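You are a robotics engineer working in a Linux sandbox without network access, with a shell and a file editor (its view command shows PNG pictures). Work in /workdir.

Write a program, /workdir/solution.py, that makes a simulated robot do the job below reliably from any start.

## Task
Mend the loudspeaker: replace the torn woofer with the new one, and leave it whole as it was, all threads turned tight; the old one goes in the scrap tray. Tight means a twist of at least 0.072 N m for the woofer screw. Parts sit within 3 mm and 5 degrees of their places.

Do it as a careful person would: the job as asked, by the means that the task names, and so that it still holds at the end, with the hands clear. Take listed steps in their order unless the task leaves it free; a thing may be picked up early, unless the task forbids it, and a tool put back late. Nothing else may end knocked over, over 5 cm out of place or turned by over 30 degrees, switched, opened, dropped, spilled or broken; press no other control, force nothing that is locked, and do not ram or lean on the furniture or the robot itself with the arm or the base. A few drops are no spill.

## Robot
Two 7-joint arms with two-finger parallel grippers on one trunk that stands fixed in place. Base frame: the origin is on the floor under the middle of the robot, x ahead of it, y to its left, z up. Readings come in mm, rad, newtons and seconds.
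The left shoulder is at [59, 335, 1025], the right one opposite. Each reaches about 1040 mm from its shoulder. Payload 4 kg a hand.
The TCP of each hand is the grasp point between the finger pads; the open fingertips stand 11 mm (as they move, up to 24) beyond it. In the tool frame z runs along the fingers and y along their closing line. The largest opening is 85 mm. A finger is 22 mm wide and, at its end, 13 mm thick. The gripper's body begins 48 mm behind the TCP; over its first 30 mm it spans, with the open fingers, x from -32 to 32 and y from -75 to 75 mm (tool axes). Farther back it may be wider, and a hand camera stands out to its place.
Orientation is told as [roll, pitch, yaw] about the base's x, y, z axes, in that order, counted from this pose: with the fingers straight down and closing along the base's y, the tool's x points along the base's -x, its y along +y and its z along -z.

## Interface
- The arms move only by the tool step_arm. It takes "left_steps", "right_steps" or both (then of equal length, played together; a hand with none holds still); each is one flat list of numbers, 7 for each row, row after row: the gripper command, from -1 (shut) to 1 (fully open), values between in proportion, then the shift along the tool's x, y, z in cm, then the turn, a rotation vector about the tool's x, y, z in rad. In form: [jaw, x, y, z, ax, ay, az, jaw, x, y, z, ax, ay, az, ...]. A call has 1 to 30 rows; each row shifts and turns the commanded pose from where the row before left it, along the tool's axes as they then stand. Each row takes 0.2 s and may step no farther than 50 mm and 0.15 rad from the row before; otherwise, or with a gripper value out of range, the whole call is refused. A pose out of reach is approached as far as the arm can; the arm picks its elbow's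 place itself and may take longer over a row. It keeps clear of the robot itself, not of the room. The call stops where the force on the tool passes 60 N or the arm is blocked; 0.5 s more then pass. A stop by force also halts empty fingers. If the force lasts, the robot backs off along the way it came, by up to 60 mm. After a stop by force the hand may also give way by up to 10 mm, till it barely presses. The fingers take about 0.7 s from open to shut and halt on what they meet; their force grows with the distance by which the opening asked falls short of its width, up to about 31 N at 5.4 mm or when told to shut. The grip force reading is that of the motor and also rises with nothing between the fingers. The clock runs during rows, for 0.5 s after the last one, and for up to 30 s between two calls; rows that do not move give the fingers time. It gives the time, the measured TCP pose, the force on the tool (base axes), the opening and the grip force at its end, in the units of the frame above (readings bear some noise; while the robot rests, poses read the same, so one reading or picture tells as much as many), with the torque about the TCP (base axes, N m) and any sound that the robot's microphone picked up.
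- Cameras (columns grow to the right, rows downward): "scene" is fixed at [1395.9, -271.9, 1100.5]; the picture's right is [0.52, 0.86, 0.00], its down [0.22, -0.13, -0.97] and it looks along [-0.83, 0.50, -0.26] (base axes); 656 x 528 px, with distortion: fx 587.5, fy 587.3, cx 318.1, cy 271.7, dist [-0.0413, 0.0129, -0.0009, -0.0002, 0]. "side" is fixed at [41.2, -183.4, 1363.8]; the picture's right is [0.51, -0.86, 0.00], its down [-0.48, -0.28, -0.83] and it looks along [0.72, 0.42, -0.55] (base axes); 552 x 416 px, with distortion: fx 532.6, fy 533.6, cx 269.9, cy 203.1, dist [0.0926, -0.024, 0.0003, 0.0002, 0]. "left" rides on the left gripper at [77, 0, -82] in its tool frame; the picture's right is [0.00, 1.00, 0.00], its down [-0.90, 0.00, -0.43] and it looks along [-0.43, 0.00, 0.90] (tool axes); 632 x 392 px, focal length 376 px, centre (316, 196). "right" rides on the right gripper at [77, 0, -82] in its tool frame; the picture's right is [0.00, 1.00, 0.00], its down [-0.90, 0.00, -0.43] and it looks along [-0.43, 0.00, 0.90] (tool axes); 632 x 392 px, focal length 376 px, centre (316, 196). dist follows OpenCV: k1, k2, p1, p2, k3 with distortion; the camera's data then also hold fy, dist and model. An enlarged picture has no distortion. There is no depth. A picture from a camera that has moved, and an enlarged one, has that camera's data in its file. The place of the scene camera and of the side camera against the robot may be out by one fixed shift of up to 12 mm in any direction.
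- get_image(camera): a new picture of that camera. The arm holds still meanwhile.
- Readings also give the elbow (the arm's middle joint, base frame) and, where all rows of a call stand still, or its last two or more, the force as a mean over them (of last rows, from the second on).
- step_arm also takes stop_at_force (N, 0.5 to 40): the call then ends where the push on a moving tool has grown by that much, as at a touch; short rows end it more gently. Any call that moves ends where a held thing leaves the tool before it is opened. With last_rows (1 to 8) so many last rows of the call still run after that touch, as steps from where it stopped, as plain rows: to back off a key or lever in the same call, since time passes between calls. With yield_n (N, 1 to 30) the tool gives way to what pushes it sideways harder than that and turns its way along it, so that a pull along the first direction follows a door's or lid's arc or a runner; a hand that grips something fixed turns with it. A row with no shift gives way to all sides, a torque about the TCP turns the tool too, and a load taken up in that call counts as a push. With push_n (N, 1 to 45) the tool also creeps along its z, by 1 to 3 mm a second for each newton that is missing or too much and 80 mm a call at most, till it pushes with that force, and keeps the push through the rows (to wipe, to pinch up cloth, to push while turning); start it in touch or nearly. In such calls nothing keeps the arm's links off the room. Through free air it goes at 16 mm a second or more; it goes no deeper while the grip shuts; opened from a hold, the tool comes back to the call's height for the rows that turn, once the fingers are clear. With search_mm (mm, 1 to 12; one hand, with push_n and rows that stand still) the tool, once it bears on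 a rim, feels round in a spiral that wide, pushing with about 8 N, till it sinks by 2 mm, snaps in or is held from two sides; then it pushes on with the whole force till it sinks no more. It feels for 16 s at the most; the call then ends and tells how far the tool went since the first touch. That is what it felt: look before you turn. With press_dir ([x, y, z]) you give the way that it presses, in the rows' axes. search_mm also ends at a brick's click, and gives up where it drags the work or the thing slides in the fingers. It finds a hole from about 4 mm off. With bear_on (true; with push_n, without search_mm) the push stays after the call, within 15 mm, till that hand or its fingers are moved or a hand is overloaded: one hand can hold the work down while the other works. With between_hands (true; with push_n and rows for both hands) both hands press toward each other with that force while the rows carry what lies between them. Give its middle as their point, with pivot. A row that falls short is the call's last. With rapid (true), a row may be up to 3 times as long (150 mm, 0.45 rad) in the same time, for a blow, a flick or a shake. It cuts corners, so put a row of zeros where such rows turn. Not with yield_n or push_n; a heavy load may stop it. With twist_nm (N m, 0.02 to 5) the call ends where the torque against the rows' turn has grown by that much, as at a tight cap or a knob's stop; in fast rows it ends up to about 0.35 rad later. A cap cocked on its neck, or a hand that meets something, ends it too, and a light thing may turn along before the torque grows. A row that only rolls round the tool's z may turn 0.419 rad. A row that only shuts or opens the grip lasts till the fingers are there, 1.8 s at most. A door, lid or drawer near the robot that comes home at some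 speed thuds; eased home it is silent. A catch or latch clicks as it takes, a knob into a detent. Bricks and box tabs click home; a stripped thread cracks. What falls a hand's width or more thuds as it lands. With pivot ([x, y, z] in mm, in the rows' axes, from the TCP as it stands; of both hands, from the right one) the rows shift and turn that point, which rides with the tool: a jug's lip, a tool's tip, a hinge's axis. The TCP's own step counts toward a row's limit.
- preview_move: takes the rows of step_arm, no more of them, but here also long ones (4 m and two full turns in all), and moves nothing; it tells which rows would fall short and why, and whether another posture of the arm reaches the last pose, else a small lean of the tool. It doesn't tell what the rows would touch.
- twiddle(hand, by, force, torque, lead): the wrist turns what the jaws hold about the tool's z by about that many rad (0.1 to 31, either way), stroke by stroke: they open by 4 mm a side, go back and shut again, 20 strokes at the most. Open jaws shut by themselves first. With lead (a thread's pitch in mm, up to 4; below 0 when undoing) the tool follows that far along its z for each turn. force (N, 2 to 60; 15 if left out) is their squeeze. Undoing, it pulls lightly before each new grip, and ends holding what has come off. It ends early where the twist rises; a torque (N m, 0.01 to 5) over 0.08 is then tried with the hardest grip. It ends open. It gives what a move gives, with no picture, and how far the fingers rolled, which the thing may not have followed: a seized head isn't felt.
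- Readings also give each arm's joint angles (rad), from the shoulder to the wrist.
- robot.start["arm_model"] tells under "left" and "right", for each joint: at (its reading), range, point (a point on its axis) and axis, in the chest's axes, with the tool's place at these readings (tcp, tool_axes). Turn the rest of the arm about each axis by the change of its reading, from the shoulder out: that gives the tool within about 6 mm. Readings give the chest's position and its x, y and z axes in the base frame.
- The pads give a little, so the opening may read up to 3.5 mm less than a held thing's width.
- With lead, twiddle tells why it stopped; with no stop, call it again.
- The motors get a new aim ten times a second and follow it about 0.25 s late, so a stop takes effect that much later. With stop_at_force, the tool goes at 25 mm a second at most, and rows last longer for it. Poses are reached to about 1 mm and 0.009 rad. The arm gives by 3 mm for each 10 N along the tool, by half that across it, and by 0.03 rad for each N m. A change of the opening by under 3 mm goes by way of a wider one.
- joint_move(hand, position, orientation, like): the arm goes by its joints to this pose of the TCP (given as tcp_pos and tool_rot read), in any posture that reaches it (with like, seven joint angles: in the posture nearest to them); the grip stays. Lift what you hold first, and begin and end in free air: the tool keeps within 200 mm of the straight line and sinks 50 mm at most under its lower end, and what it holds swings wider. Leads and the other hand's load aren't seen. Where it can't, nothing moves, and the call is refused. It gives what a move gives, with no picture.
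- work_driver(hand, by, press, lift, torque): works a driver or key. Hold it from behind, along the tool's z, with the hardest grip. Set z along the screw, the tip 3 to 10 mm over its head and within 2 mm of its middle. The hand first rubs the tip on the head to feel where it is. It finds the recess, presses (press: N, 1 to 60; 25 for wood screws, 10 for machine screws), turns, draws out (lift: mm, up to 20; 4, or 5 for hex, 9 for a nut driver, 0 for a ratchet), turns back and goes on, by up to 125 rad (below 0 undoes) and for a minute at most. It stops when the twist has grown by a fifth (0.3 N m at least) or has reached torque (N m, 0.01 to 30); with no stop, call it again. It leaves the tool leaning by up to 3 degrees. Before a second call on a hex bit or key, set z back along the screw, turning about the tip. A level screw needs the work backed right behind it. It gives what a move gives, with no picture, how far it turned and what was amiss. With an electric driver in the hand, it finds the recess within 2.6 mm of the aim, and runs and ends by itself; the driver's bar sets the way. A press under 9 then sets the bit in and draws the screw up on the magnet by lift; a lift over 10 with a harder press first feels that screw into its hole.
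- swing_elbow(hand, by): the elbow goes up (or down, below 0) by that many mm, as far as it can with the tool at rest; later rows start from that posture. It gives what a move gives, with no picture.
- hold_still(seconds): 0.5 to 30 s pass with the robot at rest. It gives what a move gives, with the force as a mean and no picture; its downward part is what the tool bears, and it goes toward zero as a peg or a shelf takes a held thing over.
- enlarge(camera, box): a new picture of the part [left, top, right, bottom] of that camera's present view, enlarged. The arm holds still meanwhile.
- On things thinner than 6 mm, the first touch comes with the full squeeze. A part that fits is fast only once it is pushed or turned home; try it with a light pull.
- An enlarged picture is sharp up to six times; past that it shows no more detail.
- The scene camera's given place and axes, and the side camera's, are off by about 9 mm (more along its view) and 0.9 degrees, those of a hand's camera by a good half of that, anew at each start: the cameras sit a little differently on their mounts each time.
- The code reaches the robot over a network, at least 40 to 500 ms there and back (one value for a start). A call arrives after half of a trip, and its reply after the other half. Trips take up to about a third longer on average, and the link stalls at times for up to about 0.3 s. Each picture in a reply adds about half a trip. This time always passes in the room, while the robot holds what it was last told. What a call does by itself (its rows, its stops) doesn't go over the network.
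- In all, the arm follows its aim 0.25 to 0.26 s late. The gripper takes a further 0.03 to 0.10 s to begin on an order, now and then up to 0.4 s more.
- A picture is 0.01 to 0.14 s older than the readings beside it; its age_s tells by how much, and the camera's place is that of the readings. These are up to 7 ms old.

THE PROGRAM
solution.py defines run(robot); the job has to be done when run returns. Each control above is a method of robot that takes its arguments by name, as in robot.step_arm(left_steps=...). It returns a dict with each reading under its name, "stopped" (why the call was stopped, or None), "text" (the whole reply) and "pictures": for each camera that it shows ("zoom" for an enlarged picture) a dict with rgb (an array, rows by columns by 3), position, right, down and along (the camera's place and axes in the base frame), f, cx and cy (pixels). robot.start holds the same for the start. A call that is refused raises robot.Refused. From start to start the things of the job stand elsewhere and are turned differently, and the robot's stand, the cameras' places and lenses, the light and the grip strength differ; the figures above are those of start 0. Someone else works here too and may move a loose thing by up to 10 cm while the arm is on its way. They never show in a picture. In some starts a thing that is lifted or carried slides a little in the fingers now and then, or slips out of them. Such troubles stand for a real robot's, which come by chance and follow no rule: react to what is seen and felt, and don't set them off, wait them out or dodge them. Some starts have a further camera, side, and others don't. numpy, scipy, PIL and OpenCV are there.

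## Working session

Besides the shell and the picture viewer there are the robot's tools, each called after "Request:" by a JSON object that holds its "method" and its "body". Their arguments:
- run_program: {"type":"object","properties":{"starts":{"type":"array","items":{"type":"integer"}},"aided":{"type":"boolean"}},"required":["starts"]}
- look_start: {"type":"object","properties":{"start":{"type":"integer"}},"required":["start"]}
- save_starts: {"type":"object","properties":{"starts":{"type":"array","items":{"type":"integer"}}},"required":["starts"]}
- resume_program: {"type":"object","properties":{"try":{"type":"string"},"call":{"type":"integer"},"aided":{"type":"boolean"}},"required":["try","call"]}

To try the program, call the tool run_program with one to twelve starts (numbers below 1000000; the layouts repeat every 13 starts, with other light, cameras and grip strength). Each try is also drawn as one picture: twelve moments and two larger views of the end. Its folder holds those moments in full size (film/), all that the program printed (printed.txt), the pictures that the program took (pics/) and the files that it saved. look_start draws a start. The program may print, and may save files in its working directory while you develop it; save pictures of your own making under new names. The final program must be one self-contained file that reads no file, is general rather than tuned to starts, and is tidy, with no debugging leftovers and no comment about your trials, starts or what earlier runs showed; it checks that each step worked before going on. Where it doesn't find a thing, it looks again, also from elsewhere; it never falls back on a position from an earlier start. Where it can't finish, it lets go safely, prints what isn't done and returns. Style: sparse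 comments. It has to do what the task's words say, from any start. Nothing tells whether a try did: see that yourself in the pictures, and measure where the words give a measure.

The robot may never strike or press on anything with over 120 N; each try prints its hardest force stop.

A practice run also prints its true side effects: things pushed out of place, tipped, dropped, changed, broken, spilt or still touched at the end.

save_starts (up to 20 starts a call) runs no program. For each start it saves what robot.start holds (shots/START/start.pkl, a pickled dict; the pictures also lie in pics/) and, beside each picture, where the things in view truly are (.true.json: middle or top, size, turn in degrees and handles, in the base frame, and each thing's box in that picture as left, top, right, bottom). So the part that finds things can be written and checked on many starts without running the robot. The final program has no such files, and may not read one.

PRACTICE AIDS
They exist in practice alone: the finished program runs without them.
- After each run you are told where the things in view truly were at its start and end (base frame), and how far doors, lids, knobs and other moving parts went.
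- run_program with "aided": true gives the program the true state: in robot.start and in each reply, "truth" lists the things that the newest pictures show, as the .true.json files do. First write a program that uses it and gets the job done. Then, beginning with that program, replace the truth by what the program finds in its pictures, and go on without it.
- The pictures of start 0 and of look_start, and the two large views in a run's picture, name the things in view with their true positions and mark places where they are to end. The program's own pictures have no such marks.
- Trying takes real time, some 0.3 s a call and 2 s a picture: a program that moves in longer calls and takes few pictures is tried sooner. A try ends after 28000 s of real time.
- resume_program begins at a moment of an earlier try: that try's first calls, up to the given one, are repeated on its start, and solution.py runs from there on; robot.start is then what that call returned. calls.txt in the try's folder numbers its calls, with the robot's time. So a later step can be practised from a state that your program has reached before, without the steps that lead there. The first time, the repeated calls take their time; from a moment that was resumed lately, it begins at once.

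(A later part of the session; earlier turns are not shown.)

```bash
cd /workdir && cat src/a_geo.py src/b_vis.py src/c_arm.py
```

```text
"""Replace the loudspeaker's torn woofer, using the left hand and its camera; the right hand flips the driver's bar."""
from contextlib import suppress

import cv2
import numpy as np
from scipy.optimize import least_squares
from scipy.spatial.transform import Rotation

X, Y, UP = np.eye(3)
FLIP = np.diag([-1.0, 1.0, -1.0])
SHOULDER = np.array([60.0, 335.0, 1025.0])
DEG = np.pi / 180
CAMERA_AT = np.array([76.9, 0.0, -81.6])
CAMERA_AXES = np.array([[0, 1, 0], [-0.90259, 0, -0.43051], [-0.43051, 0, 0.90259]]).T
FINGERTIPS, WRIST, REACH = np.array([0.0, 0.0, 22.0]), np.array([0.0, 0.0, -309.0]), 726
HAND_BALLS = np.array([[0, 42, -55, 20], [0, -42, -55, 20], [0, 0, -90, 45], [0, 0, -150, 46], [0, 0, -215, 48],
                       [70, 0, -95, 24], [50, 0, -150, 36]])

# Sizes of the parts in mm. The cabinet's own frame lies on its upper face, in the middle of the woofer.
CABINET_HEIGHT, WOOFER_HEIGHT, BLOCK_HEIGHT, TRAY_HEIGHT, TRAY_FLOOR, HOLE_DEPTH = 130, 51, 70, 30, 4, 64
DRIVER_LENGTH, DRIVER_GRIP, BAR_HEIGHT, SCREW_LENGTH, SCREW_GRIP = 220.25, 197, 102, 16, 13.5
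FLANGE, TIGHT_HEAD, LOOSE_HEAD, LYING_HEIGHT = 1, 5, 10, 47
PROOF_TWIST = 0.13
CORNERS = [(-39, 39), (39, -39), (39, 39), (-39, -39)]
PARKING = {(-39, 39): (-55, 136), (39, 39): (55, 136), (39, -39): (55, 86), (-39, -39): (-55, 86)}


class Trouble(Exception):
    pass


class Slipped(Trouble):
    pass


def rot(vector):
    return Rotation.from_rotvec(vector).as_matrix()


def rotvec(R):
    return Rotation.from_matrix(R).as_rotvec()


def heading(angle):
    return np.array([np.cos(angle), np.sin(angle), 0.0])


def bearing(vector):
    return np.arctan2(vector[1], vector[0])


def level(point, z):
    return np.array([point[0], point[1], z], float)


def apart(a, b):
    return np.hypot(a[0] - b[0], a[1] - b[1])


def wrap(angle, period=2 * np.pi):
    return (angle + period / 2) % period - period / 2


def radial(point, shoulder=SHOULDER):
    return bearing(point - shoulder)


def attitude(yaw, lean=0.0, toward=None):
    """Fingers down and turned by yaw, then swung by lean toward a heading (the yaw itself if none)."""
    swing = np.cross(heading(yaw if toward is None else toward), UP)
    return rot(lean * swing) @ rot(yaw * UP) @ FLIP


def best_of(places, enough=0.0):
    return max((place for place in places if place and place.support >= enough), key=lambda p: p.support, default=None)


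def around(step, count):
    """No offset first, then rings of offsets."""
    rings = [step * ring * heading(k * np.pi / (2 * ring) + k % 2 * np.pi * (ring == 2))
             for ring in (1, 2) for k in range(4 * ring)]
    return ([np.zeros(3)] + rings)[:count]


class Place:
    """Where a level thing stands: a point of it and its turn about the vertical."""

    def __init__(self, origin, yaw, support=0.0):
        self.origin, self.yaw, self.support = np.array(origin, float), yaw, support
        self.R = rot(yaw * UP)

    def at(self, x=0.0, y=0.0, z=0.0):
        return self.origin + self.R @ [x, y, z]

    def local(self, point):
        return self.R.T @ (point - self.origin)


# An outline has one row for each edge point: its place, the direction across the edge, the direction
# along it, and the mix of red, green and blue that rises across it (none where any change will do).
LIGHT = np.array([1.0, 1.0, 1.0]) / 3
WARM = np.array([1.0, 0.0, -1.0])
BROWN = np.array([0.7, 0.0, -1.4])
RED = np.array([1.0, -1.0, 0.0])
ANY = np.zeros(3)


def line(a, b, across, rise, step, inset=0.0):
    length = np.linalg.norm(np.subtract(b, a))
    along, count = np.subtract(b, a) / length, max(2, round((length - 2 * inset) / step))
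    spaced = inset + (np.arange(count) + 0.5) / count * (length - 2 * inset)
    return np.array([[*(a + s * along), *across / np.linalg.norm(across), *along, *rise] for s in spaced])


def polygon(corners, rise, step, inset=0.0, normal=UP):
    """Sides of a polygon that runs anticlockwise about normal; rise grows outward."""
    sides = zip(np.array(corners, float), np.roll(corners, -1, 0))
    return np.vstack([line(a, b, np.cross(b - a, normal), rise, step, inset) for a, b in sides])


def rectangle(width, depth, rise, step, inset=0.0, middle=(0, 0, 0)):
    corners = np.array([[1, 1, 0], [-1, 1, 0], [-1, -1, 0], [1, -1, 0]]) * [width / 2, depth / 2, 0]
    return polygon(corners + middle, rise, step, inset)


def circle(radius, rise, count, middle=(0, 0, 0)):
    turns = np.arange(count) * 2 * np.pi / count
    return np.array([[*(middle + radius * heading(a)), *heading(a), *heading(a + np.pi / 2), *rise] for a in turns])


def plus(reach, half, rise, z=0.0):
    arm = np.array([[reach, -half, z], [reach, half, z], [half, half, z]])
    return polygon(np.vstack([arm @ rot(k * np.pi / 2 * UP).T for k in range(4)]), rise, 0.7, 0.6)


def lying_woofer():
    """The woofer on its side, with its plug toward +x, as it shows from above."""
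    edges = [circle(29, WARM, 48, (0, 0, -51))[15:34]]
    edges[0][:, 3:6] = -UP
    for side in (Y, -Y):
        edges += [line(30 * side - 48 * UP, 30 * side - 32 * UP, side, WARM, 2),
                  line(49 * side - 42 * X - 2 * UP, 49 * side + 42 * X - 2 * UP, side, WARM, 7),
                  line(34 * side - 49 * X - 4 * UP, 46 * side - 49 * X - 4 * UP, -UP, WARM, 2),
                  line(16 * side + 49 * X, 44 * side + 49 * X, UP, WARM, 4)]
    edges = np.vstack(edges)
    edges[:, :9] = (edges[:, :9].reshape(-1, 3) @ rot(68 * DEG * Y).T).reshape(-1, 9)
    return edges


CROSS = plus(5, 1.12, -Y)
PANEL = polygon([[21.1, -13, 126], [21.1, 13, 126], [21.1, 13, 190], [21.1, -13, 190]], X, 1, 1.5, X)
DRIVER = np.vstack([PANEL, plus(5, 1.12, -Y, DRIVER_LENGTH)])
BLOCK_HOLE = circle(5.5, LIGHT, 24)
SCREW_HEAD = circle(2.85, LIGHT, 32)
SCREW = np.vstack([circle(2.8, LIGHT, 24, SCREW_LENGTH * UP), circle(3.55, -LIGHT, 24, SCREW_LENGTH * UP),
                   circle(2.35, ANY, 36, 0.9 * UP)[np.arange(-6, 7)],
                   *(line(2.43 * side + 1.5 * UP, 2.43 * side + 6.5 * UP, side, ANY, 0.6) for side in (Y, -Y))])
CONE = circle(34.15, WARM, 72)
WOOFER = np.vstack([CONE, rectangle(97.8, 97.8, X + WARM / 2, 3, 9)])
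LYING_WOOFER = lying_woofer()
BOX = np.vstack([circle(33.3, LIGHT, 60, (0, 102, 1.5)), rectangle(150, 230, BROWN, 6, 3, (0, 40, 0))])
CABINET = np.vstack([BOX, rectangle(100, 100, LIGHT, 5, 8, (0, 0, 0.5))])
OPEN_CABINET = np.vstack([BOX] + [circle(4, -WARM, 16, (x, y, -3)) for x, y in CORNERS])
TRAY = rectangle(170, 170, -RED, 6, 15)


class View:
    """A picture of the left hand's camera. mount: its shift and turn in its own axes, and a fixed shift."""

    def __init__(self, picture, mount):
        self.picture = picture
        axes = Rotation.from_matrix(np.array([picture[k] for k in ('right', 'down', 'along')]).T).as_matrix()
        told = picture['position'] + mount[6:]
        self.eye, self.axes = told + axes @ mount[:3], axes @ rot(mount[3:6])
        self.tool_axes = axes @ CAMERA_AXES.T
        self.tcp = told - self.tool_axes @ CAMERA_AT
        self.f = picture['f']
        self.centre = np.array([picture['cx'], picture['cy']]) - 0.5
        self.rgb = cv2.GaussianBlur(np.float32(picture['rgb']), (0, 0), 0.8)

    def pixel(self, points):
        v = (points - self.eye) @ self.axes
        return self.centre + self.f * v[..., :2] / np.maximum(v[..., 2:], 1.0)

    def in_hand(self, origin, R):
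        return self.tool_axes.T @ (origin - self.tcp), self.tool_axes.T @ R

    def in_room(self, origin, R):
        return self.tcp + self.tool_axes @ origin, self.tool_axes @ R

    def sample(self, pixels):
        pixels = np.float32(np.clip(pixels, -9, 9999))
        return cv2.remap(self.rgb, pixels[..., 0], pixels[..., 1], cv2.INTER_LINEAR, borderValue=(np.nan,) * 3)

    def from_above(self, middle, reach, grain):
        """The level plane through middle as a map: rows run along y, columns along x."""
        steps = np.arange(-round(reach / grain), round(reach / grain) + 1) * grain
        points = middle + steps[None, :, None] * X + steps[:, None, None] * Y
        return self.sample(self.pixel(points)), points

    def edges(self, points, along, across, rise, reach):
        """For each point, the strongest edge within reach (mm): its pixel, its normal and its contrast."""
        at = self.pixel(points)
        tangent = self.pixel(points + 0.1 * along) - at
        normal = tangent[:, ::-1] * [1, -1] / np.linalg.norm(tangent, axis=1, keepdims=True)
        scale = np.sum((self.pixel(points + 0.1 * across) - at) * normal, 1) * 10
        normal *= np.sign(scale)[:, None]
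        half = int(np.clip(2 * reach * np.median(abs(scale)), 4, 120)) + 3
        steps = np.arange(-half, half + 1) / 2
        rgb = self.sample(at[:, None] + steps[None, :, None] * normal[:, None])
        seen = ~np.isnan(rgb).any((1, 2))
        rgb = np.nan_to_num(rgb)
        change = rgb[:, 4:] - rgb[:, :-4]
        slope = np.where(rise.any(1)[:, None], np.einsum('nmc,nc->nm', change, rise), abs(change).max(2))
        rows, best = np.arange(len(at)), slope[:, 1:-1].argmax(1) + 1
        a, b, c = (slope[rows, best + k] for k in (-1, 0, 1))
        offset = steps[best + 2] + np.clip((a - c) / np.minimum(a - 2 * b + c, -1e-6), -1, 1) / 4
        contrast = b / (rgb[rows, best + 2].mean(1) + 15) * (seen & (b >= a) & (b >= c))
        return at + offset[:, None] * normal, normal, contrast, abs(scale)

    def fit(self, outline, pose, guess, reaches, stiffness=0.0):
        """Adjust the numbers that pose() takes till the outline lies on edges; also gives the share that does."""
        guess = np.array(guess, float)
        numbers = guess
        for reach in reaches:
            origin, R = pose(numbers)
            found, normal, contrast, scale = self.edges(
                origin + outline[:, :3] @ R.T, outline[:, 6:9] @ R.T, outline[:, 3:6] @ R.T, outline[:, 9:], reach)
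            weight = np.clip(contrast / 0.08 - 0.5, 0, 1)
            slack = max(0.4, reach * np.median(scale) / 4)

            def misses(numbers):
                origin, R = pose(numbers)
                return np.sum((self.pixel(origin + outline[:, :3] @ R.T) - found) * normal, 1)

            numbers = least_squares(lambda n: np.append(weight * misses(n), (stiffness + 1e-3) * (n - guess)),
                                    numbers, loss='cauchy', f_scale=slack, x_scale='jac', max_nfev=15).x
        return numbers, np.mean((weight > 0.5) * (abs(misses(numbers)) < np.maximum(0.8, 0.4 * scale)))

    def settle(self, outline, place, reaches=(3, 1.5, 1)):
        """Shift a level outline onto the edges, and turn it too unless it is round."""
        turns = float(np.ptp(np.linalg.norm(outline[:, :2], axis=1)) > 0.1)

        def pose(n):
            return place.origin + level(n, 0), rot((place.yaw + turns * n[2]) * UP)

        numbers, support = self.fit(outline, pose, np.zeros(3), reaches)
        return Place(pose(numbers)[0], place.yaw + turns * numbers[2], support)

    def settle_free(self, outline, origin, R, reaches, stiffness):
        """As settle, for a thing that may also be tilted, higher or lower."""
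        middle = outline[:, :3].mean(0)

        def pose(n):
            turned = R @ rot(n[3:] / 100)
            return origin + R @ (middle + n[:3]) - turned @ middle, turned

        numbers, support = self.fit(outline, pose, np.zeros(6), reaches, stiffness)
        return *pose(numbers), support

    def search(self, outline, middle, reach, yaws, grain):
        """The place within reach of middle, at its height, where the outline fits best."""
        size = int(np.abs(outline[:, :3]).max() * 1.5 / grain) + 2
        rgb, points = self.from_above(middle, reach + size * grain, grain)
        rgb = cv2.GaussianBlur(rgb, (0, 0), 1.0)
        rises, kind = np.unique(outline[:, 9:], axis=0, return_inverse=True)
        fields = []
        for rise in rises:
            slope = np.dstack(np.gradient(rgb @ rise)[::-1])
            slope /= np.linalg.norm(slope, axis=2, keepdims=True) + 0.04 * (rgb.mean(2, keepdims=True) + 15)
            fields.append(np.float32(np.nan_to_num(slope)))
        best = []
        for yaw in yaws:
            R = rot(yaw * UP)
            rays = middle + outline[:, :3] @ R.T - self.eye
            flat = self.eye - middle + rays * (middle - self.eye)[2] / rays[:, 2:]
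            cells = np.clip(np.int32(np.round(flat[:, :2] / grain)) + size, 0, 2 * size)
            score = 0
            for k, field in enumerate(fields):
                stencil, mine = np.zeros((2 * size + 1, 2 * size + 1, 2), np.float32), kind.ravel() == k
                np.add.at(stencil, (cells[mine, 1], cells[mine, 0]), (outline[mine, 3:6] @ R.T)[:, :2])
                score = score + cv2.matchTemplate(field, stencil, cv2.TM_CCORR)
            _, top, _, (column, row) = cv2.minMaxLoc(score)
            best.append((top, yaw, points[row + size, column + size]))
        _, yaw, origin = max(best, key=lambda b: b[0])
        return self.settle(outline, Place(origin, yaw), (2 * grain, grain, min(grain, 1.0)))


class Arm:
    """One arm. sense is the way round that its wrist can turn the hand from pointing away from the shoulder."""

    def __init__(self, robot, side, sense):
        self.robot, self.side, self.sense, self.shoulder = robot, side, sense, SHOULDER * [1, sense, 1]
        self.reading, self.jaw, self.holding = robot.start, 1.0, None
        self.aim = self.pose()

    def read(self, name):
        return np.array(self.reading[self.side + '_' + name], float)

    def pose(self):
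        return self.read('tcp_pos'), Rotation.from_euler('xyz', self.read('tool_rot')).as_matrix() @ FLIP

    def at(self, point):
        position, R = self.pose()
        return position + R @ point

    def yaw_and_swing(self, position, R):
        axis = np.cross(-UP, R[:, 2])
        size = np.linalg.norm(axis)
        swing = axis / max(size, 1e-9) * np.arctan2(size, -R[2, 2])
        middle = radial(position, self.shoulder) + self.sense * 2.6
        return middle + wrap(bearing(rot(-swing) @ R @ FLIP @ X) - middle), swing

    def spare_reach(self, position, R):
        return REACH - np.linalg.norm(position + R @ WRIST - self.shoulder)

    def reachable(self, position, R, point):
        """That pose, leaned outward about point by a few degrees if the arm is too short for it."""
        swing, fixed = np.cross(heading(radial(position, self.shoulder)), UP), position + R @ point
        for lean in np.arange(0, 4.1, 0.5) * DEG:
            Q = rot(lean * swing) @ R
            if self.spare_reach(fixed - Q @ point, Q) > 0:
                break
        return fixed - Q @ point, Q

    def rows(self, way, step, turn):
        (position, R), rows = self.aim, []
        for goal, Q in way:
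            Q = R if Q is None else Q
            (yaw, swing), (new_yaw, new_swing) = self.yaw_and_swing(position, R), self.yaw_and_swing(goal, Q)
            angle = abs(new_yaw - yaw) + np.linalg.norm(new_swing - swing)
            count = int(np.ceil(max(1, np.linalg.norm(goal - position) / step, angle / turn)))
            for t in np.arange(1, count + 1) / count:
                N = rot(swing + t * (new_swing - swing)) @ rot((yaw + t * (new_yaw - yaw)) * UP) @ FLIP
                rows.append([self.jaw, *(R.T @ (goal - position) / count / 10), *rotvec(R.T @ N)])
                R = N
            position = np.array(goal, float)
        self.aim = position, R
        return rows

    def play(self, way=(), step=40, turn=0.14, rest=1, **options):
        """Run through the poses of way; tells why the arm stopped early, if it did."""
        rows = self.rows(way, step, turn) + [[self.jaw, 0, 0, 0, 0, 0, 0]] * rest
        for first in range(0, len(rows), 30):
            steps = [float(v) for row in rows[first:first + 30] for v in row]
            self.reading = self.robot.step_arm(**{self.side + '_steps': steps}, **options)
            stopped = self.reading['stopped'] or ('out of reach' if 'out of reach' in self.reading['text'] else None)
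            if self.holding and (self.read('width') < 3 or 'left the tool' in (stopped or '')):
                lost, self.holding, self.aim = self.holding, None, self.pose()
                raise Slipped(f'the {lost} slipped out of the hand')
            if stopped:
                self.aim = self.pose()
                return stopped
        return None

    def go(self, *way, step=40, trust=0.3, slack=15):
        goal = way[-1][0], next((R for _, R in way[::-1] if R is not None), self.aim[1])
        stopped = self.play(way, step)
        if stopped == 'out of reach':
            stopped = self.play([goal], step)
        position, R = self.pose()
        miss, tilt = position - goal[0], rotvec(R @ goal[1].T)
        if stopped and (stopped != 'out of reach' or np.linalg.norm(miss) > slack):
            raise Trouble(f'the {self.side} arm did not get there: {stopped}')
        if stopped or np.linalg.norm(miss) > 2.5 or np.linalg.norm(tilt) > 0.015:
            trust = 1.0
        self.aim = goal[0] + trust * miss, rot(trust * tilt) @ goal[1]

    def put(self, point, target, R, within=0.5, tries=4):
        for _ in range(tries):
            self.go(self.reachable(target - R @ point, R, point), step=15, trust=0.5)
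            miss = self.at(point) - target
            if np.hypot(*miss[:2]) < within and abs(miss[2]) < 2 * within:
                return

    def feel(self, shift, force, step):
        """Shift till something is touched; tells whether it was."""
        return bool(self.play([(self.aim[0] + shift, None)], step, stop_at_force=force))

    def rise(self, by, step=15):
        self.go((self.aim[0] + by * UP, None), step=step)

    def above(self, point, z):
        """The waypoint straight up that brings point to the height z, unless it is higher already."""
        position, R = self.aim
        return self.reachable(position + max(0.0, z - (position + R @ point)[2]) * UP, R, point)

    def turned(self, point, angle, turn):
        """The waypoints, turn apart, that turn the hand about the vertical through point."""
        position, R = self.aim
        count = int(np.ceil(abs(angle) / turn))
        turns = [rot(angle * k / count * UP) @ R for k in range(1, count + 1)]
        return [(position + R @ point - Q @ point, Q) for Q in turns]

    def set_jaw(self, width):
        self.jaw = width / 42.5 - 1

    def grip(self, width, rest=4):
        self.set_jaw(width)
        self.play(rest=rest)
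        return self.read('width')

    def release(self, width, rise, step=15):
        self.holding = None
        self.grip(width)
        self.rise(rise, step)

    def press(self, force, way=(), **options):
        stopped = self.play(way, push_n=force, press_dir=[float(v) for v in self.pose()[1].T @ -UP], **options)
        self.aim = self.pose()[0], self.aim[1]
        return stopped

    def twist(self, point, angle, turn, force, torque):
        """Press down and turn about the vertical through point; tells whether that torque came up."""
        return 'torque' in (self.press(force, self.turned(point, angle, turn), rest=0, twist_nm=torque) or '')
```

```bash
cd /workdir && sed -n 1,380p src/d_job.py
```

```text
class Job:
    LOOKOUTS = [(0, 0), (0, -150), (-110, -40), (130, -20), (0, 130), (130, -170), (-110, -190)]
    CALIBRATION = [(15, 0, 0, 280, 316, 90), (15, 15, 0, 175, 316, 120), (15, -20, 0, 200, 500, 70),
                   (60, 0, 20, 280, 110, 90), (100, 15, 0, 190, 130, 100), (100, -20, 0, 280, 316, 230),
                   (150, 0, -20, 270, 530, 110), (190, 10, 0, 165, 316, 60), (190, -20, 0, 260, 200, 170)]
    HEAD_IN_HAND = np.array([4.5, 0.0, 17.5])
    HAND_REST = np.array([430.0, 200.0, 1150.0]), attitude(0.3)
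    HELPER_REST = np.array([350.0, -430.0, 1150.0]), attitude(-1.0)

    def __init__(self, robot):
        self.robot = robot
        self.hand, self.helper = Arm(robot, 'left', 1), Arm(robot, 'right', -1)
        self.mount, self.table = np.zeros(9), 740.0
        self.cabinet = self.dock = self.tip = self.driver_axes = self.scrap = None
        self.green_side, self.parked = 1, []
        self.leftmost = self.hand.aim[0][1] + 70

    # Looking

    def picture(self):
        return View(self.robot.get_image(camera='left')['pictures']['left'], self.mount)

    def enlarged(self, point, reach):
        position, R = self.hand.pose()
        v = (CAMERA_AXES.T @ (R.T @ (point - position) - CAMERA_AT) - self.mount[:3]) @ rot(self.mount[3:6])
        half = np.clip(reach * 376 / v[2], 33, 196)
        column, row = np.clip([316, 196] + 376 * v[:2] / v[2], half, [632 - half, 392 - half])
        box = [int(column - half), int(row - half), int(column + half), int(row + half)]
        return View(self.robot.enlarge(camera='left', box=box)['pictures']['zoom'], self.mount)

    @staticmethod
    def viewpoint(point, R, distance, column=316, row=120):
        """The hand's pose from which point shows at that pixel."""
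        ray = CAMERA_AXES @ [(column - 316) / 376, (row - 196) / 376, 1]
        return point - R @ (CAMERA_AT + distance * ray / np.linalg.norm(ray)), R

    def travel(self, pose, point=FINGERTIPS, clear=255, slack=15):
        """Go to a pose with point at least that high above the table on the way."""
        hand, z, (position, R) = self.hand, self.table + clear, pose
        over = position + max(0.0, z - (position + R @ point)[2]) * UP
        hand.go(hand.above(point, z), hand.reachable(over, R, point), hand.reachable(position, R, point), slack=slack)

    def overhead(self, point, lean=15, turn=0.0):
        """An attitude with the camera on the far side, from where it looks nearly straight down."""
        toward = radial(point) + turn
        return attitude(toward + np.pi, lean * DEG, toward)

    def scan(self, name, near, height, find):
        """Look from one place after another round near, till find gives the thing's place."""
        for dx, dy in self.LOOKOUTS:
            middle = np.array([near[0] + dx, min(near[1] + dy, self.leftmost), self.table + height])
            far = apart(middle, SHOULDER)
            if far > 730 and height < CABINET_HEIGHT:
                pose = self.viewpoint(middle, self.overhead(middle, 28), 350)
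            else:
                R = attitude(radial(middle) + 0.5, max(-15, (far - 520) / 10) * DEG)
                pose = self.viewpoint(middle, R, 480 - 0.75 * height, row=150)
            self.travel(pose, slack=200)
            place = find(self.picture(), middle)
            if place:
                return place
        raise Trouble(f'{name} is nowhere to be seen')

    def scan_for(self, name, near, height, outline, yaws, grain, enough):
        def find(view, middle):
            place = view.search(outline, middle, 330 - 0.6 * height, yaws, grain)
            return place if place.support > enough else None

        return self.scan(name, near, height, find)

    def spot(self, view, outline, place, enough, yaws, grain=2.0):
        """The place in view of a thing last seen at place, which may have been moved since; else None."""
        found = view.settle(outline, place, (4, 1.5, 1))
        if found.support < enough:
            found = view.search(outline, place.origin, 130, yaws, grain)
        return found if found.support >= enough else None

    def find_cabinet(self, outline=CABINET, overhead=False):
        yaws = np.arange(0, 360, 6) * DEG
        for attempt in range(4):
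            if self.cabinet is None or attempt > 1 and not self.hand.holding:
                self.cabinet = self.scan_for('the loudspeaker', (620, 70), CABINET_HEIGHT, outline, yaws, 3, 0.5)
            middle = self.cabinet.at(0, 40)
            if self.hand.holding == 'driver':
                R = self.upright(radial(middle) + 0.4 + 0.1 * attempt)
                position, R = self.viewpoint(middle, R, 340, 505, 100)
                position[2] = max(position[2], middle[2] + 45 - (R @ self.tip)[2])
                self.travel((position, R), self.tip, CABINET_HEIGHT + 45, slack=60)
            else:
                R = self.overhead(middle) if overhead else attitude(radial(middle) + 0.5, 14 * DEG)
                self.travel(self.viewpoint(middle, R, 250 + 40 * attempt), clear=CABINET_HEIGHT + 70, slack=60)
            view = self.picture()
            found = self.spot(view, outline, self.cabinet, 0.4, yaws)
            if found:
                moved, self.cabinet = apart(found.origin, self.cabinet.origin), found
                if moved < 25:
                    return view
        raise Trouble('the loudspeaker cannot be made out')

    def cabinet_stayed(self, view):
        """Follow the cabinet's small shifts in a view that shows only a part of it."""
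        old, new = self.cabinet, view.settle(BOX, self.cabinet, (4, 1.5, 1))
        if new.support < 0.07 or apart(new.origin, old.origin) > 3:
            return False
        share = min(0.5, new.support)
        self.cabinet = Place(old.origin + share * (new.origin - old.origin), old.yaw + share * (new.yaw - old.yaw))
        return True

    def find_driver(self):
        """The driver stands in its block and shows a white cross on its red top."""
        def find(view, middle):
            rgb, points = view.from_above(middle, 260, 1.0)
            red = np.nan_to_num(rgb[..., 0] - 1.7 * rgb[..., 1] - 10) > 0
            ring = np.float32([[9 < np.hypot(x, y) < 13 for x in range(-13, 14)] for y in range(-13, 14)])
            pale = np.nan_to_num(rgb[..., 1])
            score = cv2.blur(pale, (5, 5)) - cv2.filter2D(pale, -1, ring / ring.sum())
            score *= cv2.filter2D(np.float32(red), -1, ring / ring.sum()) > 0.9
            if score.max() < 30:
                return None
            best = points.reshape(-1, 3)[score.argmax()]
            place = self.enlarged(best, 35).search(CROSS, best, 8, np.arange(0, 90, 15) * DEG, 0.5)
            return place if place.support > 0.7 else None

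        place = self.scan('the electric driver', (370, 190), BLOCK_HEIGHT - HOLE_DEPTH + DRIVER_LENGTH, find)
        self.dock = Place(level(place.origin, self.table + BLOCK_HEIGHT), wrap(place.yaw, np.pi / 2))
        return place.origin

    def calibrate(self):
        """Find the camera's true seat and the table's height from several views of the cross on the driver."""
        for _ in range(3):
            self.mount = np.zeros(9)
            cross, sights, offsets = self.find_driver(), [], []
            for yaw, tilt, roll, distance, column, row in self.CALIBRATION:
                R = rot((radial(cross) + 0.35 + yaw * DEG) * UP) @ rot(-tilt * DEG * Y) @ rot(roll * DEG * X) @ FLIP
                self.hand.go(self.viewpoint(cross, R, distance, column, row), slack=60)
                view = self.enlarged(cross, 35)
                offsets.append(self.hand.pose()[0] - view.tcp)
                place = view.search(CROSS, cross, 25, np.arange(0, 90, 15) * DEG, 0.5)
                if place.support > 0.7:
                    sights.append((view, (view.pixel(place.origin) - view.centre) / view.f))

            def misses(n):
                seen = [((n[6:] - v.eye) @ v.axes - n[:3]) @ rot(n[3:6]) for v, _ in sights]
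                errors = [p[:2] - slope * p[2] for p, (_, slope) in zip(seen, sights)]
                return np.concatenate(errors + [n[:3] / 40, n[3:6] / 0.08])

            result = least_squares(misses, [0, 0, 0, 0, 0, 0, *cross], x_scale='jac')
            if len(sights) >= 8 and abs(result.fun[:-6]).max() < 0.7:
                self.mount = np.append(result.x[:6], np.median(offsets, 0))
                cross = result.x[6:] + self.mount[6:]
                self.table = cross[2] - DRIVER_LENGTH + HOLE_DEPTH - BLOCK_HEIGHT
                self.dock = Place(level(cross, self.table + BLOCK_HEIGHT), self.dock.yaw)
                return
        raise Trouble("the hand's camera could not be calibrated")

    # Moving

    def get_ready(self):
        """Both arms go to rest with their elbows up, the right one first."""
        for arm, (position, R) in (self.helper, self.HELPER_REST), (self.hand, self.HAND_REST):
            arm.go(arm.above(np.zeros(3), 1130))
            like = [-arm.sense * radial(position, arm.shoulder), 0.3, 0, 1.3, 0, 1.5, 2.4]
            arm.reading = self.robot.joint_move(hand=arm.side, position=position.tolist(), like=like,
                                                orientation=rotvec(R @ FLIP).tolist())
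            arm.aim = arm.pose()

    def room(self, position, R):
        """How far the hand in that pose keeps from the things on the table and from the arm's limits."""
        balls = position + HAND_BALLS[:, :3] @ R.T
        boxes = [(self.cabinet, (0, 40, 0), (75, 115)), (self.dock, (42, 0, 0), (95, 35)),
                 (self.dock, (0, 0, 156), (22, 26)), (self.dock, (84, 0, 126), (15, 15))]
        roll = self.hand.yaw_and_swing(position, R)[0] - radial(position)
        gaps = [self.hand.spare_reach(position, R), 100 * (roll - 0.2)]
        for place, top, half in boxes:
            offsets = (balls - place.origin) @ place.R - top
            outside = np.maximum(0, np.c_[abs(offsets[:, :2]) - half, offsets[:, 2]])
            gaps += list(np.linalg.norm(outside, axis=1) - HAND_BALLS[:, 3])
        return min(gaps)

    def roomiest(self, attitudes, *targets):
        """The first attitude that leaves room with the fingertips at those targets, else the one that leaves most."""
        return max(attitudes, key=lambda R: min(12, *(self.room(target - R @ FINGERTIPS, R) for target in targets)))

    def feed(self, point, goal, R, height, slack, force):
        """Lower a held thing's point from that height to goal, trying a little aside wherever it stops short."""
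        hand = self.hand
        for offset in around(0.8, 13):
            hand.put(point, goal - offset + height * UP, R, 0.4)
            hand.feel(-(height + 1) * UP, force, 1.2)
            short = hand.at(point)[2] - goal[2]
            if short < slack:
                return True
            height = short + 2
            hand.rise(2.5)
        return False

    # The driver

    def upright(self, yaw):
        """The hand's attitude at that yaw that holds the driver straight up."""
        return rot((yaw + np.pi) * UP) @ self.driver_axes.T

    def measure_driver(self, view):
        tip, R = view.in_room(self.tip, self.driver_axes)
        grip = tip + DRIVER_GRIP * R[:, 2]
        guesses = [(slide, tilt) for slide in (0, -8, 8, -16, 16, -24, -32) for tilt in (0, -7, 7, -14, 14, -22, 22)]
        for slide, tilt in sorted(guesses, key=lambda guess: np.hypot(*guess)):
            Q = R @ rot(tilt * DEG * Y)
            tip, Q, support = view.settle_free(PANEL, grip + (slide - DRIVER_GRIP) * Q[:, 2], Q, (4, 1.5, 0.7), 0.02)
            if support > 0.85:
                self.tip, self.driver_axes = view.in_hand(tip, Q)
                return
        self.hand.play()  # a fresh reading tells whether it has slipped out
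        raise Trouble('the driver is not in the hand as it should be')

    def take_driver(self):
        """Grip the driver and raise it, its shaft still in the block."""
        hand = self.hand
        for attempt in range(4):
            if attempt > 1:
                self.find_driver()
            R = attitude(self.dock.yaw + np.pi, 24 * DEG)
            tip = self.dock.at(z=-HOLE_DEPTH)
            hand.set_jaw(70)
            self.travel((tip + (DRIVER_LENGTH + 27) * UP, R))
            tip, axes, support = self.picture().settle_free(DRIVER, tip, self.dock.R, (6, 2, 0.7), 0.02)
            if support < 0.7:
                continue
            grip = tip + DRIVER_GRIP * axes[:, 2]
            self.dock = Place(level(tip + HOLE_DEPTH * axes[:, 2], self.dock.origin[2]), bearing(axes[:, 0]))
            R = attitude(self.dock.yaw + np.pi, 24 * DEG)
            hand.go((grip + 46 * UP, R))
            if hand.feel(-44 * UP, 5, 5):
                continue
            hand.put(np.zeros(3), grip, R, 0.7, 3)
            if not 38 < hand.grip(0, 5) < 47:
                hand.grip(70)
                continue
            hand.holding = 'driver'
            position, R = hand.pose()
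            self.tip, self.driver_axes = R.T @ (tip - position), R.T @ axes
            hand.rise(HOLE_DEPTH - 25, 12)
            return
        raise Trouble('the driver could not be taken')

    def turn_in_dock(self, yaw):
        self.measure_driver(self.picture())
        now = wrap(bearing(self.hand.aim[1] @ -self.driver_axes[:, 0]) - np.pi / 2) + np.pi / 2
        turns = [self.upright(angle) for angle in np.linspace(now, yaw, 2 + int(abs(yaw - now) / 0.12))]
        self.hand.go(*[(self.dock.at(z=-25) - R @ self.tip, R) for R in turns])

    def draw_driver(self):
        hand = self.hand
        hand.go(hand.above(self.tip, self.dock.origin[2] + 30), step=12)
        hand.go((self.dock.at(30, -90, 30) - hand.aim[1] @ self.tip, None), step=25)

    def dock_driver(self):
        """Bring the driver's shaft into its hole."""
        hand = self.hand
        for attempt, reach in enumerate((10, 30, 110, 30)):
            R = self.upright(self.dock.yaw + np.pi)
            position, R = self.viewpoint(self.dock.origin, R, 310 + 30 * (attempt % 3), 150, 50)
            position[2] = max(position[2], self.dock.origin[2] + 40 - (R @ self.tip)[2])
            self.travel((position, R), self.tip, CABINET_HEIGHT + 35)
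            self.measure_driver(self.picture())
            hole = self.enlarged(self.dock.origin, 30 + reach).search(BLOCK_HOLE, self.dock.origin, reach, [0], 0.5)
            if hole.support < 0.6:
                continue
            self.dock = Place(hole.origin, self.dock.yaw)
            R = self.upright(self.dock.yaw + np.pi)
            hand.go((hole.at(z=35) - R @ self.tip, R))
            self.measure_driver(self.picture())
            hand.put(self.tip, hole.at(z=3), self.upright(self.dock.yaw + np.pi), 0.6)
            if hand.feel(-28 * UP, 3, 2):
                hand.press(7, rest=2, search_mm=3)
            if hand.at(self.tip)[2] < hole.origin[2] - 20:
                hand.go(hand.above(self.tip, hole.origin[2] - 25), step=12)
                return
        raise Trouble('the driver could not be put back')

    def leave_driver(self):
        hand = self.hand
        self.turn_in_dock(self.dock.yaw + np.pi)
        hand.feel((28 - HOLE_DEPTH) * UP, 4, 4)
        hand.feel(-8 * UP, 3, 1.5)
        hand.release(68, 70)

    def green_shows(self):
        view = self.picture()
        self.measure_driver(view)
        tip, R = view.in_room(self.tip, self.driver_axes)
        for side in (1, -1):
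            spots = np.array([[[0, side * y, BAR_HEIGHT + z] for y in range(24, 33)] for z in range(-6, 7, 2)])
            red, green, blue = np.nan_to_num(view.sample(view.pixel(tip + spots @ R.T))).transpose(2, 0, 1)
            if np.mean(green > 1.3 * np.maximum(red, blue) + 5) > 0.2:
                self.green_side = side
                return True
        return False

    def set_way(self, inward):
        """The driver turns screws in while the green end of its bar is pushed in; the right hand pushes the bar."""
        hand, helper, push, R = self.hand, self.helper, heading(105 * DEG), attitude(-75 * DEG, 80 * DEG, 105 * DEG)
        for attempt in range(4):
            if self.green_shows() != inward:
                return
            side = self.green_side * (1 if inward or attempt % 2 else -1)
            self.turn_in_dock((15 if side > 0 else 195) * DEG)
            self.measure_driver(self.picture())
            bar = hand.at(self.tip + (BAR_HEIGHT - 5) * self.driver_axes[:, 2])
            outside = bar - 110 * push - R @ FINGERTIPS
            helper.set_jaw(0)
            helper.go((outside + 90 * UP, R), (outside, R))
            helper.put(FINGERTIPS, bar - 42 * push, R, 1.0, 2)
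            helper.feel((17 + attempt) * push, 5, 1.5)
            helper.go((outside, R), (outside + 90 * UP, R), self.HELPER_REST)
        raise Trouble("the driver's bar could not be set")

    def seat_bit(self, corner, lowest, highest):
        """Set the bit into the screw whose head stands between those heights."""
        hand = self.hand
        for attempt in range(3):
            if np.linalg.norm(self.tip) > DRIVER_GRIP + 15:
                self.dock_driver()
                self.leave_driver()
                self.take_driver()
                self.draw_driver()
            if attempt:
                self.measure_driver(self.find_cabinet())
            head = self.cabinet.at(*corner, highest)
            yaw = radial(head) + 0.5
            R = self.upright(yaw)
            self.travel((head + 14 * UP - R @ self.tip, R), self.tip, CABINET_HEIGHT + 35)
            for offset in around(1.0, 3):
                view = self.picture()
                self.measure_driver(view)
                if not self.cabinet_stayed(view):
                    break
                hand.put(self.tip, self.cabinet.at(*corner, highest + 4) + offset, self.upright(yaw), 0.8, 3)
                hand.press(3, rest=7)
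                if self.bit_sits(corner, lowest, highest):
                    return
                hand.go(hand.above(self.tip, head[2] + 14), step=10)
        raise Trouble('the bit did not go into a screw')

    def bit_sits(self, corner, lowest, highest, within=2.6):
        tip = self.cabinet.local(self.hand.at(self.tip))
        return apart(tip, corner) < within and lowest - 4.8 < tip[2] < highest - 1.2

    def draw_bit(self, unwind=0.0):
        hand = self.hand
        position, R = hand.aim[0], rot(unwind * UP) @ hand.aim[1]
        hand.go((position, R), (position, R), hand.reachable(position + 30 * UP, R, self.tip), step=7.5)

    def undo(self, corner):
        hand = self.hand
        for attempt in range(3):
            self.seat_bit(corner, TIGHT_HEAD, LOOSE_HEAD if attempt else TIGHT_HEAD)
            for rows in (20, 6, 6, 6):
                before = hand.at(self.tip)[2]
                hand.press(13, rest=rows)
                if hand.at(self.tip)[2] - before < 0.4:
                    break
            undone = self.bit_sits(corner, LOOSE_HEAD, LOOSE_HEAD + 2)
            self.draw_bit()
            if undone:
                return
        raise Trouble('a screw did not come undone')

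    def tighten(self, corner):
        """Run the screw down till the twist rises, then prove the twist once more: by hand, else by the motor."""
        hand = self.hand
        for attempt in range(4):
            self.seat_bit(corner, TIGHT_HEAD if attempt else LOOSE_HEAD, LOOSE_HEAD)
            if self.bit_sits(corner, LOOSE_HEAD, LOOSE_HEAD):
                hand.press(12, rest=8)
            hand.twist(self.tip, -0.147, 0.005, 10, PROOF_TWIST)
            tight = self.bit_sits(corner, TIGHT_HEAD, TIGHT_HEAD, 4.5) and (
                hand.twist(self.tip, -0.29, 0.03, 4, PROOF_TWIST)
                or hand.twist(self.tip, -0.058, 0.004, 10, PROOF_TWIST))
            self.draw_bit(0.05)
```

```bash
cd /workdir && sed -n 380,730p src/d_job.py
```

```text
            self.draw_bit(0.05)
            if tight:
                return
        raise Trouble('a screw did not come tight')

    # The screws

    def screw_attitude(self, head):
        """Beside the tweeter on the near side, the camera is swung away from the tool block."""
        x, y, _ = self.cabinet.local(head)
        return attitude(radial(head) + (1.2 if x < 0 and y > 60 else 0.5), 17 * DEG)

    def see_head(self, head, reach=6):
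        """The top of an upright screw, if one shows within reach of that place."""
        view = self.enlarged(head, 14 + reach)
        rgb, points = view.from_above(head, reach + 4, 0.15)
        grey = cv2.GaussianBlur(np.nan_to_num(rgb.mean(2)), (0, 0), 1.5)
        radius = 0.15 * np.hypot(*np.mgrid[-24:25, -24:25])
        rim = cv2.erode(grey, np.uint8(abs(radius - 3.25) < 0.15))
        recess = cv2.filter2D(grey, -1, (radius < 2.3) / np.sum(radius < 2.3))
        score = (rim - recess) / (rim + recess + 20) * (np.linalg.norm(points - head, axis=2) < reach)
        found = view.settle(SCREW_HEAD, Place(points.reshape(-1, 3)[score.argmax()], 0), (0.3, 0.2))
        return found.origin if score.max() + 0.3 * found.support > 0.24 else None

    def pick_screw(self, spot):
        """Take the upright screw whose top is near that spot of the cabinet; gives its tip in the hand's axes."""
        hand = self.hand
        for attempt in range(6):
            hand.set_jaw(24)
            self.find_cabinet()
            head = self.cabinet.at(*spot)
            R = self.screw_attitude(head)
            self.travel((head + 14 * UP - R @ self.HEAD_IN_HAND, R), clear=CABINET_HEIGHT + 45)
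            head = self.see_head(head, min(6 + 3 * attempt, 15))
            if head is None:
                continue
            hand.put(self.HEAD_IN_HAND, head + 10 * UP, R, 1.5, 2)
            if hand.feel(-8 * UP, 3, 3):
                continue
            hand.put(self.HEAD_IN_HAND, head, R, 0.7)
            if 7.5 < hand.grip(0) < 10.5:
                hand.holding = 'screw'
                position, R = hand.pose()
                tip = R.T @ (head - SCREW_LENGTH * UP - position) * [1, 0, 1]
                with suppress(Slipped):
                    caught = hand.feel(12 * UP, 6, 3)
                    if caught:
                        hand.play(hand.turned(tip, 0.9, 0.08))
                        caught = hand.feel(12 * UP, 6, 3)
                    if not caught:
                        hand.go(hand.above(tip, self.cabinet.origin[2] + 22), step=15)
                        return tip
            self.release_screw()
        raise Trouble('a screw could not be picked up')

    def screw_lean(self, grip):
        """How the screw held at grip leans, as a turn from upright; none if that is slight or unclear."""
        view = self.enlarged(grip, 20)
        facing = rot(bearing(view.eye - grip) * UP)
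        fits = [view.settle_free(SCREW, grip + shift - SCREW_GRIP * R[:, 2], R, (0.9, 0.5, 0.25), 0.3)
                for R in (facing @ rot(tilt * DEG * Y) for tilt in (0, -11, 11)) for shift in around(1.5, 13)]
        _, R, support = max(fits, key=lambda fit: fit[2] - 0.5 * np.hypot(*fit[1][:2, 2]))
        lean = np.cross(UP, R[:, 2])
        return lean * (support > 0.6 and np.linalg.norm(lean) > 4 * DEG)

    def carry_screw(self, tip, spot):
        """Bring the screw over that spot of the cabinet; gives its tip, the spot's place and the hand's attitude."""
        goal = self.cabinet.at(*spot)
        R = self.screw_attitude(goal)
        self.travel((level(goal, self.cabinet.origin[2] + 10) - R @ tip, R), tip, CABINET_HEIGHT + 22)
        lean = rot(self.screw_lean(self.hand.at(tip) + SCREW_GRIP * UP))
        return tip + SCREW_GRIP * R.T @ (UP - lean @ UP), goal, lean.T @ R

    def release_screw(self):
        self.hand.release(24, 14, 7)

    def park_screw(self, corner):
        """Stand the undone screw on the cabinet, beside the tweeter; gives the spot of its top."""
        hand = self.hand
        tip, spot, R = self.carry_screw(self.pick_screw((*corner, LOOSE_HEAD)), PARKING[corner])
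        hand.put(tip, spot + 3 * UP, R, 1.5, 2)
        if not hand.feel(-7 * UP, 1.5, 0.7):
            raise Trouble('a screw could not be set down')
        self.release_screw()
        head = self.see_head(spot + SCREW_LENGTH * UP)
        if head is None:
            raise Slipped('the screw did not stay upright')
        return self.cabinet.local(head)

    def insert_screw(self, spot, corner):
        for _ in range(3):
            tip, goal, R = self.carry_screw(self.pick_screw(spot), (*corner, LOOSE_HEAD - SCREW_LENGTH))
            if not self.feed(tip, goal, R, 9, 1.5, 1.5):
                raise Trouble('a screw did not go into its hole')
            self.release_screw()
            head = self.see_head(goal + SCREW_LENGTH * UP)
            if head is not None and apart(head, goal) < 1.8:
                return
            spot = (*corner, LOOSE_HEAD + 3)
        raise Trouble('a screw does not sit in its hole')

    # The woofers

    def woofer_stands(self, view, place):
        """A standing woofer shows its blue cone, at the height that fits what is under it."""
        x, y, z = self.cabinet.local(place.origin)
        ground = 0 if abs(x) < 75 and abs(y - 40) < 115 else -CABINET_HEIGHT
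        height = FLANGE if np.hypot(x, y) < 8 else ground + WOOFER_HEIGHT
        red, _, blue = view.sample(view.pixel(place.origin + 0.8 * CONE[None, :, :3])).T
        return abs(z - height) < 5 and np.mean(blue > 1.15 * red) > 0.4

    def find_woofer(self, near):
        """Find a stray woofer on the table or on the loudspeaker, and tip it upright if it lies on its side."""
        def wanted(place):
            if self.scrap is None:
                return self.cabinet.local(place.origin)[0] > -110
            return apart(place.origin, self.scrap) > 110

        def find(view, middle):
            def places(outline, heights, yaws):
                spots = [level(middle + offset, self.table + z) for offset in around(85, 13) for z in heights]
                return filter(wanted, (view.search(outline, spot, 62, yaws, 2.5) for spot in spots))

            heights = WOOFER_HEIGHT, CABINET_HEIGHT + FLANGE, CABINET_HEIGHT + WOOFER_HEIGHT
            standing = best_of((place for place in places(CONE, heights, [0]) if self.woofer_stands(view, place)), 0.4)
            return standing or best_of(places(LYING_WOOFER, [LYING_HEIGHT], np.arange(0, 360, 10) * DEG), 0.45)

        for _ in range(4):
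            place = self.scan('the woofer', near, WOOFER_HEIGHT, find)
            if place.origin[2] > self.table + LYING_HEIGHT + 1:
                return place
            self.tip_upright(place)
            near = place.at(-65)
        raise Trouble('the woofer could not be set upright')

    def tip_upright(self, lying):
        """Push the upper edge of the flange back over the magnet; the plug passes between the fingers."""
        hand, start, end = self.hand, lying.at(8, 0, 27), lying.at(-52, 0, 27)
        R = self.roomiest([attitude(lying.yaw + turn * DEG, lean * DEG, lying.yaw + toward * DEG)
                           for lean in (0, 15) for toward in range(0, 360, 90) for turn in (0, 180)], start, end)
        hand.set_jaw(34)
        self.travel((start + 40 * UP - R @ FINGERTIPS, R))
        if not hand.feel(-40 * UP, 3, 4):
            hand.feel(end - start, 8, 4)
        hand.rise(40)

    def lift_woofer(self, outline, place, attitude_for):
        """Take a woofer by its plug; gives its middle and axes in the hand's axes."""
        hand, yaws = self.hand, np.arange(0, 90, 6) * DEG
        for attempt in range(6):
            R = self.roomiest([rot(turn * DEG * UP) @ attitude_for(place) for turn in (0, 90, -90)], place.origin)
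            hand.set_jaw(34)
            self.travel((place.at(z=36 + 60 * (attempt % 2)) - R @ FINGERTIPS, R))
            view = self.picture()
            found = best_of([self.spot(view, outline, Place(place.at(z=z), place.yaw), 0.45, yaws) for z in (0, 3.5)])
            if not found:
                if attempt:
                    place = self.find_woofer(place.origin)
                continue
            moved, place = apart(found.origin, place.origin), found
            if moved > 6:
                continue
            hand.go((place.at(z=24) - R @ FINGERTIPS, R), step=15)
            if hand.feel(-20 * UP, 4, 4):
                continue
            hand.put(FINGERTIPS, place.at(z=2), R, 0.6, 3)
            if not 16 < hand.grip(0) < 23:
                hand.grip(34)
                continue
            hand.holding = 'woofer'
            position, R = hand.pose()
            held = R.T @ (place.origin - position), R.T @ place.R
            if hand.feel(12 * UP, 14, 3):
                raise Trouble('the woofer does not come free')
            hand.rise(50, 10)
            return held
        raise Trouble('the woofer could not be taken')

    def measure_woofer(self, view, held):
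        origin, R, support = view.settle_free(WOOFER, *view.in_room(*held), (5, 1.5, 0.7), 0.05)
        if support < 0.4:
            raise Slipped('the woofer is not in the hand as it should be')
        return view.in_hand(origin, R)

    def carry(self, point, target, R):
        z = self.table + CABINET_HEIGHT + SCREW_LENGTH + WOOFER_HEIGHT + 18
        self.hand.go(self.hand.above(point, z), (level(target, z) - R @ point, R), step=25)

    def set_down(self):
        """Lower whatever is held till it touches, and let go of it."""
        hand = self.hand
        if hand.holding:
            hand.feel((self.table - hand.at(FINGERTIPS)[2]) * UP, 3, 3)
        hand.release(min(85, hand.read('width') + 15), 20)

    def lay_in_tray(self, held, tray):
        hand = self.hand
        for _ in range(3):
            goal = level(tray.origin - 18 * heading(radial(tray.origin)), self.table + TRAY_FLOOR + WOOFER_HEIGHT)
            R = self.overhead(goal, 28)
            self.carry(held[0], goal, R)
            hand.go((goal + 70 * UP - R @ held[0], R), step=25)
            found = self.spot(self.picture(), TRAY, tray, 0.25, np.arange(0, 90, 6) * DEG, 3)
            if found and apart(found.origin, tray.origin) < 15:
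                hand.feel(-62 * UP, 4, 5)
                hand.feel(-14 * UP, 3, 2)
                hand.release(34, 45)
                return
            tray = found or tray
        raise Trouble('the scrap tray cannot be made out')

    def scrap_old_woofer(self):
        hand, yaws = self.hand, np.arange(0, 90, 6) * DEG
        tray = self.scan_for('the scrap tray', self.cabinet.origin + [190, -20, 0], TRAY_HEIGHT, TRAY, yaws, 3, 0.45)
        self.find_cabinet(overhead=True)
        old = Place(self.cabinet.at(z=FLANGE), self.cabinet.yaw)
        for _ in range(3):
            with suppress(Slipped):
                self.lay_in_tray(self.lift_woofer(CONE, old, lambda place: self.overhead(place.origin, 28)), tray)
            near = hand.at(FINGERTIPS)
            hand.set_jaw(85)
            self.travel(self.viewpoint(tray.origin, self.overhead(tray.origin, 28), 350), slack=200)
            view = self.picture()
            tray = self.spot(view, TRAY, tray, 0.25, yaws, 3) or tray
            red, _, blue = view.from_above(tray.origin, 62, 2)[0].T
            if np.mean(red < 1.45 * blue) > 0.1:
                self.scrap = tray.origin
                return
            self.find_cabinet(BOX, overhead=True)
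            old = self.find_woofer(near)
        raise Trouble('the torn woofer could not be brought to the tray')

    def seat_woofer(self, held):
        hand, nominal = self.hand, self.overhead(self.cabinet.origin)

        def square(held):
            yaw = bearing(nominal @ held[1][:, 0])
            return rot((yaw + wrap(self.cabinet.yaw - yaw, np.pi / 2)) * UP) @ held[1].T

        for attempt in range(4):
            self.carry(held[0], self.cabinet.origin, square(held))
            view = self.picture()
            held = self.measure_woofer(view, held)
            found = self.spot(view, BOX, self.cabinet, 0.25, self.cabinet.yaw + np.arange(-30, 31, 5) * DEG)
            if not found or apart(found.origin, self.cabinet.origin) > 2:
                self.cabinet = found or self.cabinet
                continue
            goal, R = self.cabinet.at(z=FLANGE), square(held)
            hand.put(held[0], goal + (WOOFER_HEIGHT + 5) * UP, R, 1.0, 2)
            if hand.feel((6 - WOOFER_HEIGHT) * UP, 3, 4):
                continue
            if self.feed(held[0], goal, R, 5, 0.6 + 0.15 * attempt, 2):
                hand.release(34, 45)
                return
        raise Trouble('the new woofer did not go into its seat')

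    def fit_new_woofer(self):
        yaws = np.arange(0, 90, 6) * DEG
        self.find_cabinet(OPEN_CABINET, overhead=True)
        new = self.scan_for('the new woofer', self.cabinet.origin - [220, 50, 0], WOOFER_HEIGHT, WOOFER, yaws, 2, 0.7)

        def attitude_for(place):
            return self.overhead(self.cabinet.origin, turn=wrap(place.yaw - self.cabinet.yaw, np.pi / 2))

        for attempt in range(4):
            with suppress(Slipped):
                self.seat_woofer(self.lift_woofer(WOOFER, new, attitude_for))
                view = self.find_cabinet(overhead=True)
                cone = view.settle(CONE, Place(self.cabinet.at(z=FLANGE), 0))
                centred = cone.support > 0.4 and apart(cone.origin, self.cabinet.origin) < 1.5 + 0.2 * attempt
                if centred and self.woofer_stands(view, cone):
                    return
            near = self.hand.at(FINGERTIPS)
            self.set_down()
            self.find_cabinet(BOX, overhead=True)
            new = self.find_woofer(near)
        raise Trouble('the new woofer does not sit in its place')

    # The whole job

    def find_bearings(self):
        self.get_ready()
        self.calibrate()

    def drive_screws(self, inward, drive):
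        """Work the four screws crosswise, and leave the driver as it was."""
        corners, was_inward = list(CORNERS), None
        for _ in range(3):
            with suppress(Slipped):
                self.find_cabinet()
                self.take_driver()
                was_inward = not self.green_shows() if was_inward is None else was_inward
                if corners:
                    self.set_way(inward)
                    self.draw_driver()
                    while corners:
                        drive(corners[0])
                        corners.pop(0)
                    self.dock_driver()
                self.set_way(was_inward)
                self.leave_driver()
                return
        raise Trouble('the driver keeps slipping out of the hand')

    def undo_screws(self):
        self.drive_screws(False, self.undo)

    def take_out_screws(self):
        self.parked = [self.park_screw(corner) for corner in PARKING]

    def put_in_screws(self):
        for corner in reversed(PARKING):
            self.insert_screw(self.parked.pop(), corner)

    def tighten_screws(self):
        self.drive_screws(True, self.tighten)

    def let_go(self):
        """Put down whatever is held and take both hands clear."""
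        hand, helper = self.hand, self.helper
        with suppress(Exception):
            helper.go(helper.above(np.zeros(3), 1000), self.HELPER_REST)
        with suppress(Exception):
            if hand.holding == 'driver':
                self.dock_driver()
                self.leave_driver()
        with suppress(Exception):
            self.set_down()
        with suppress(Exception):
            hand.go(hand.above(FINGERTIPS, self.table + 270), slack=200)


def run(robot):
    job = Job(robot)
    steps = [job.find_bearings, job.undo_screws, job.take_out_screws, job.scrap_old_woofer, job.fit_new_woofer,
             job.put_in_screws, job.tighten_screws]
    try:
        while steps:
            steps[0]()
            steps.pop(0)
        print('done: the new woofer is in, its screws are tight and the torn one is in the scrap tray')
    except Exception as trouble:
        print(f'stopped: {trouble}. Not done:', ', '.join(step.__name__.replace('_', ' ') for step in steps))
    job.let_go()
```

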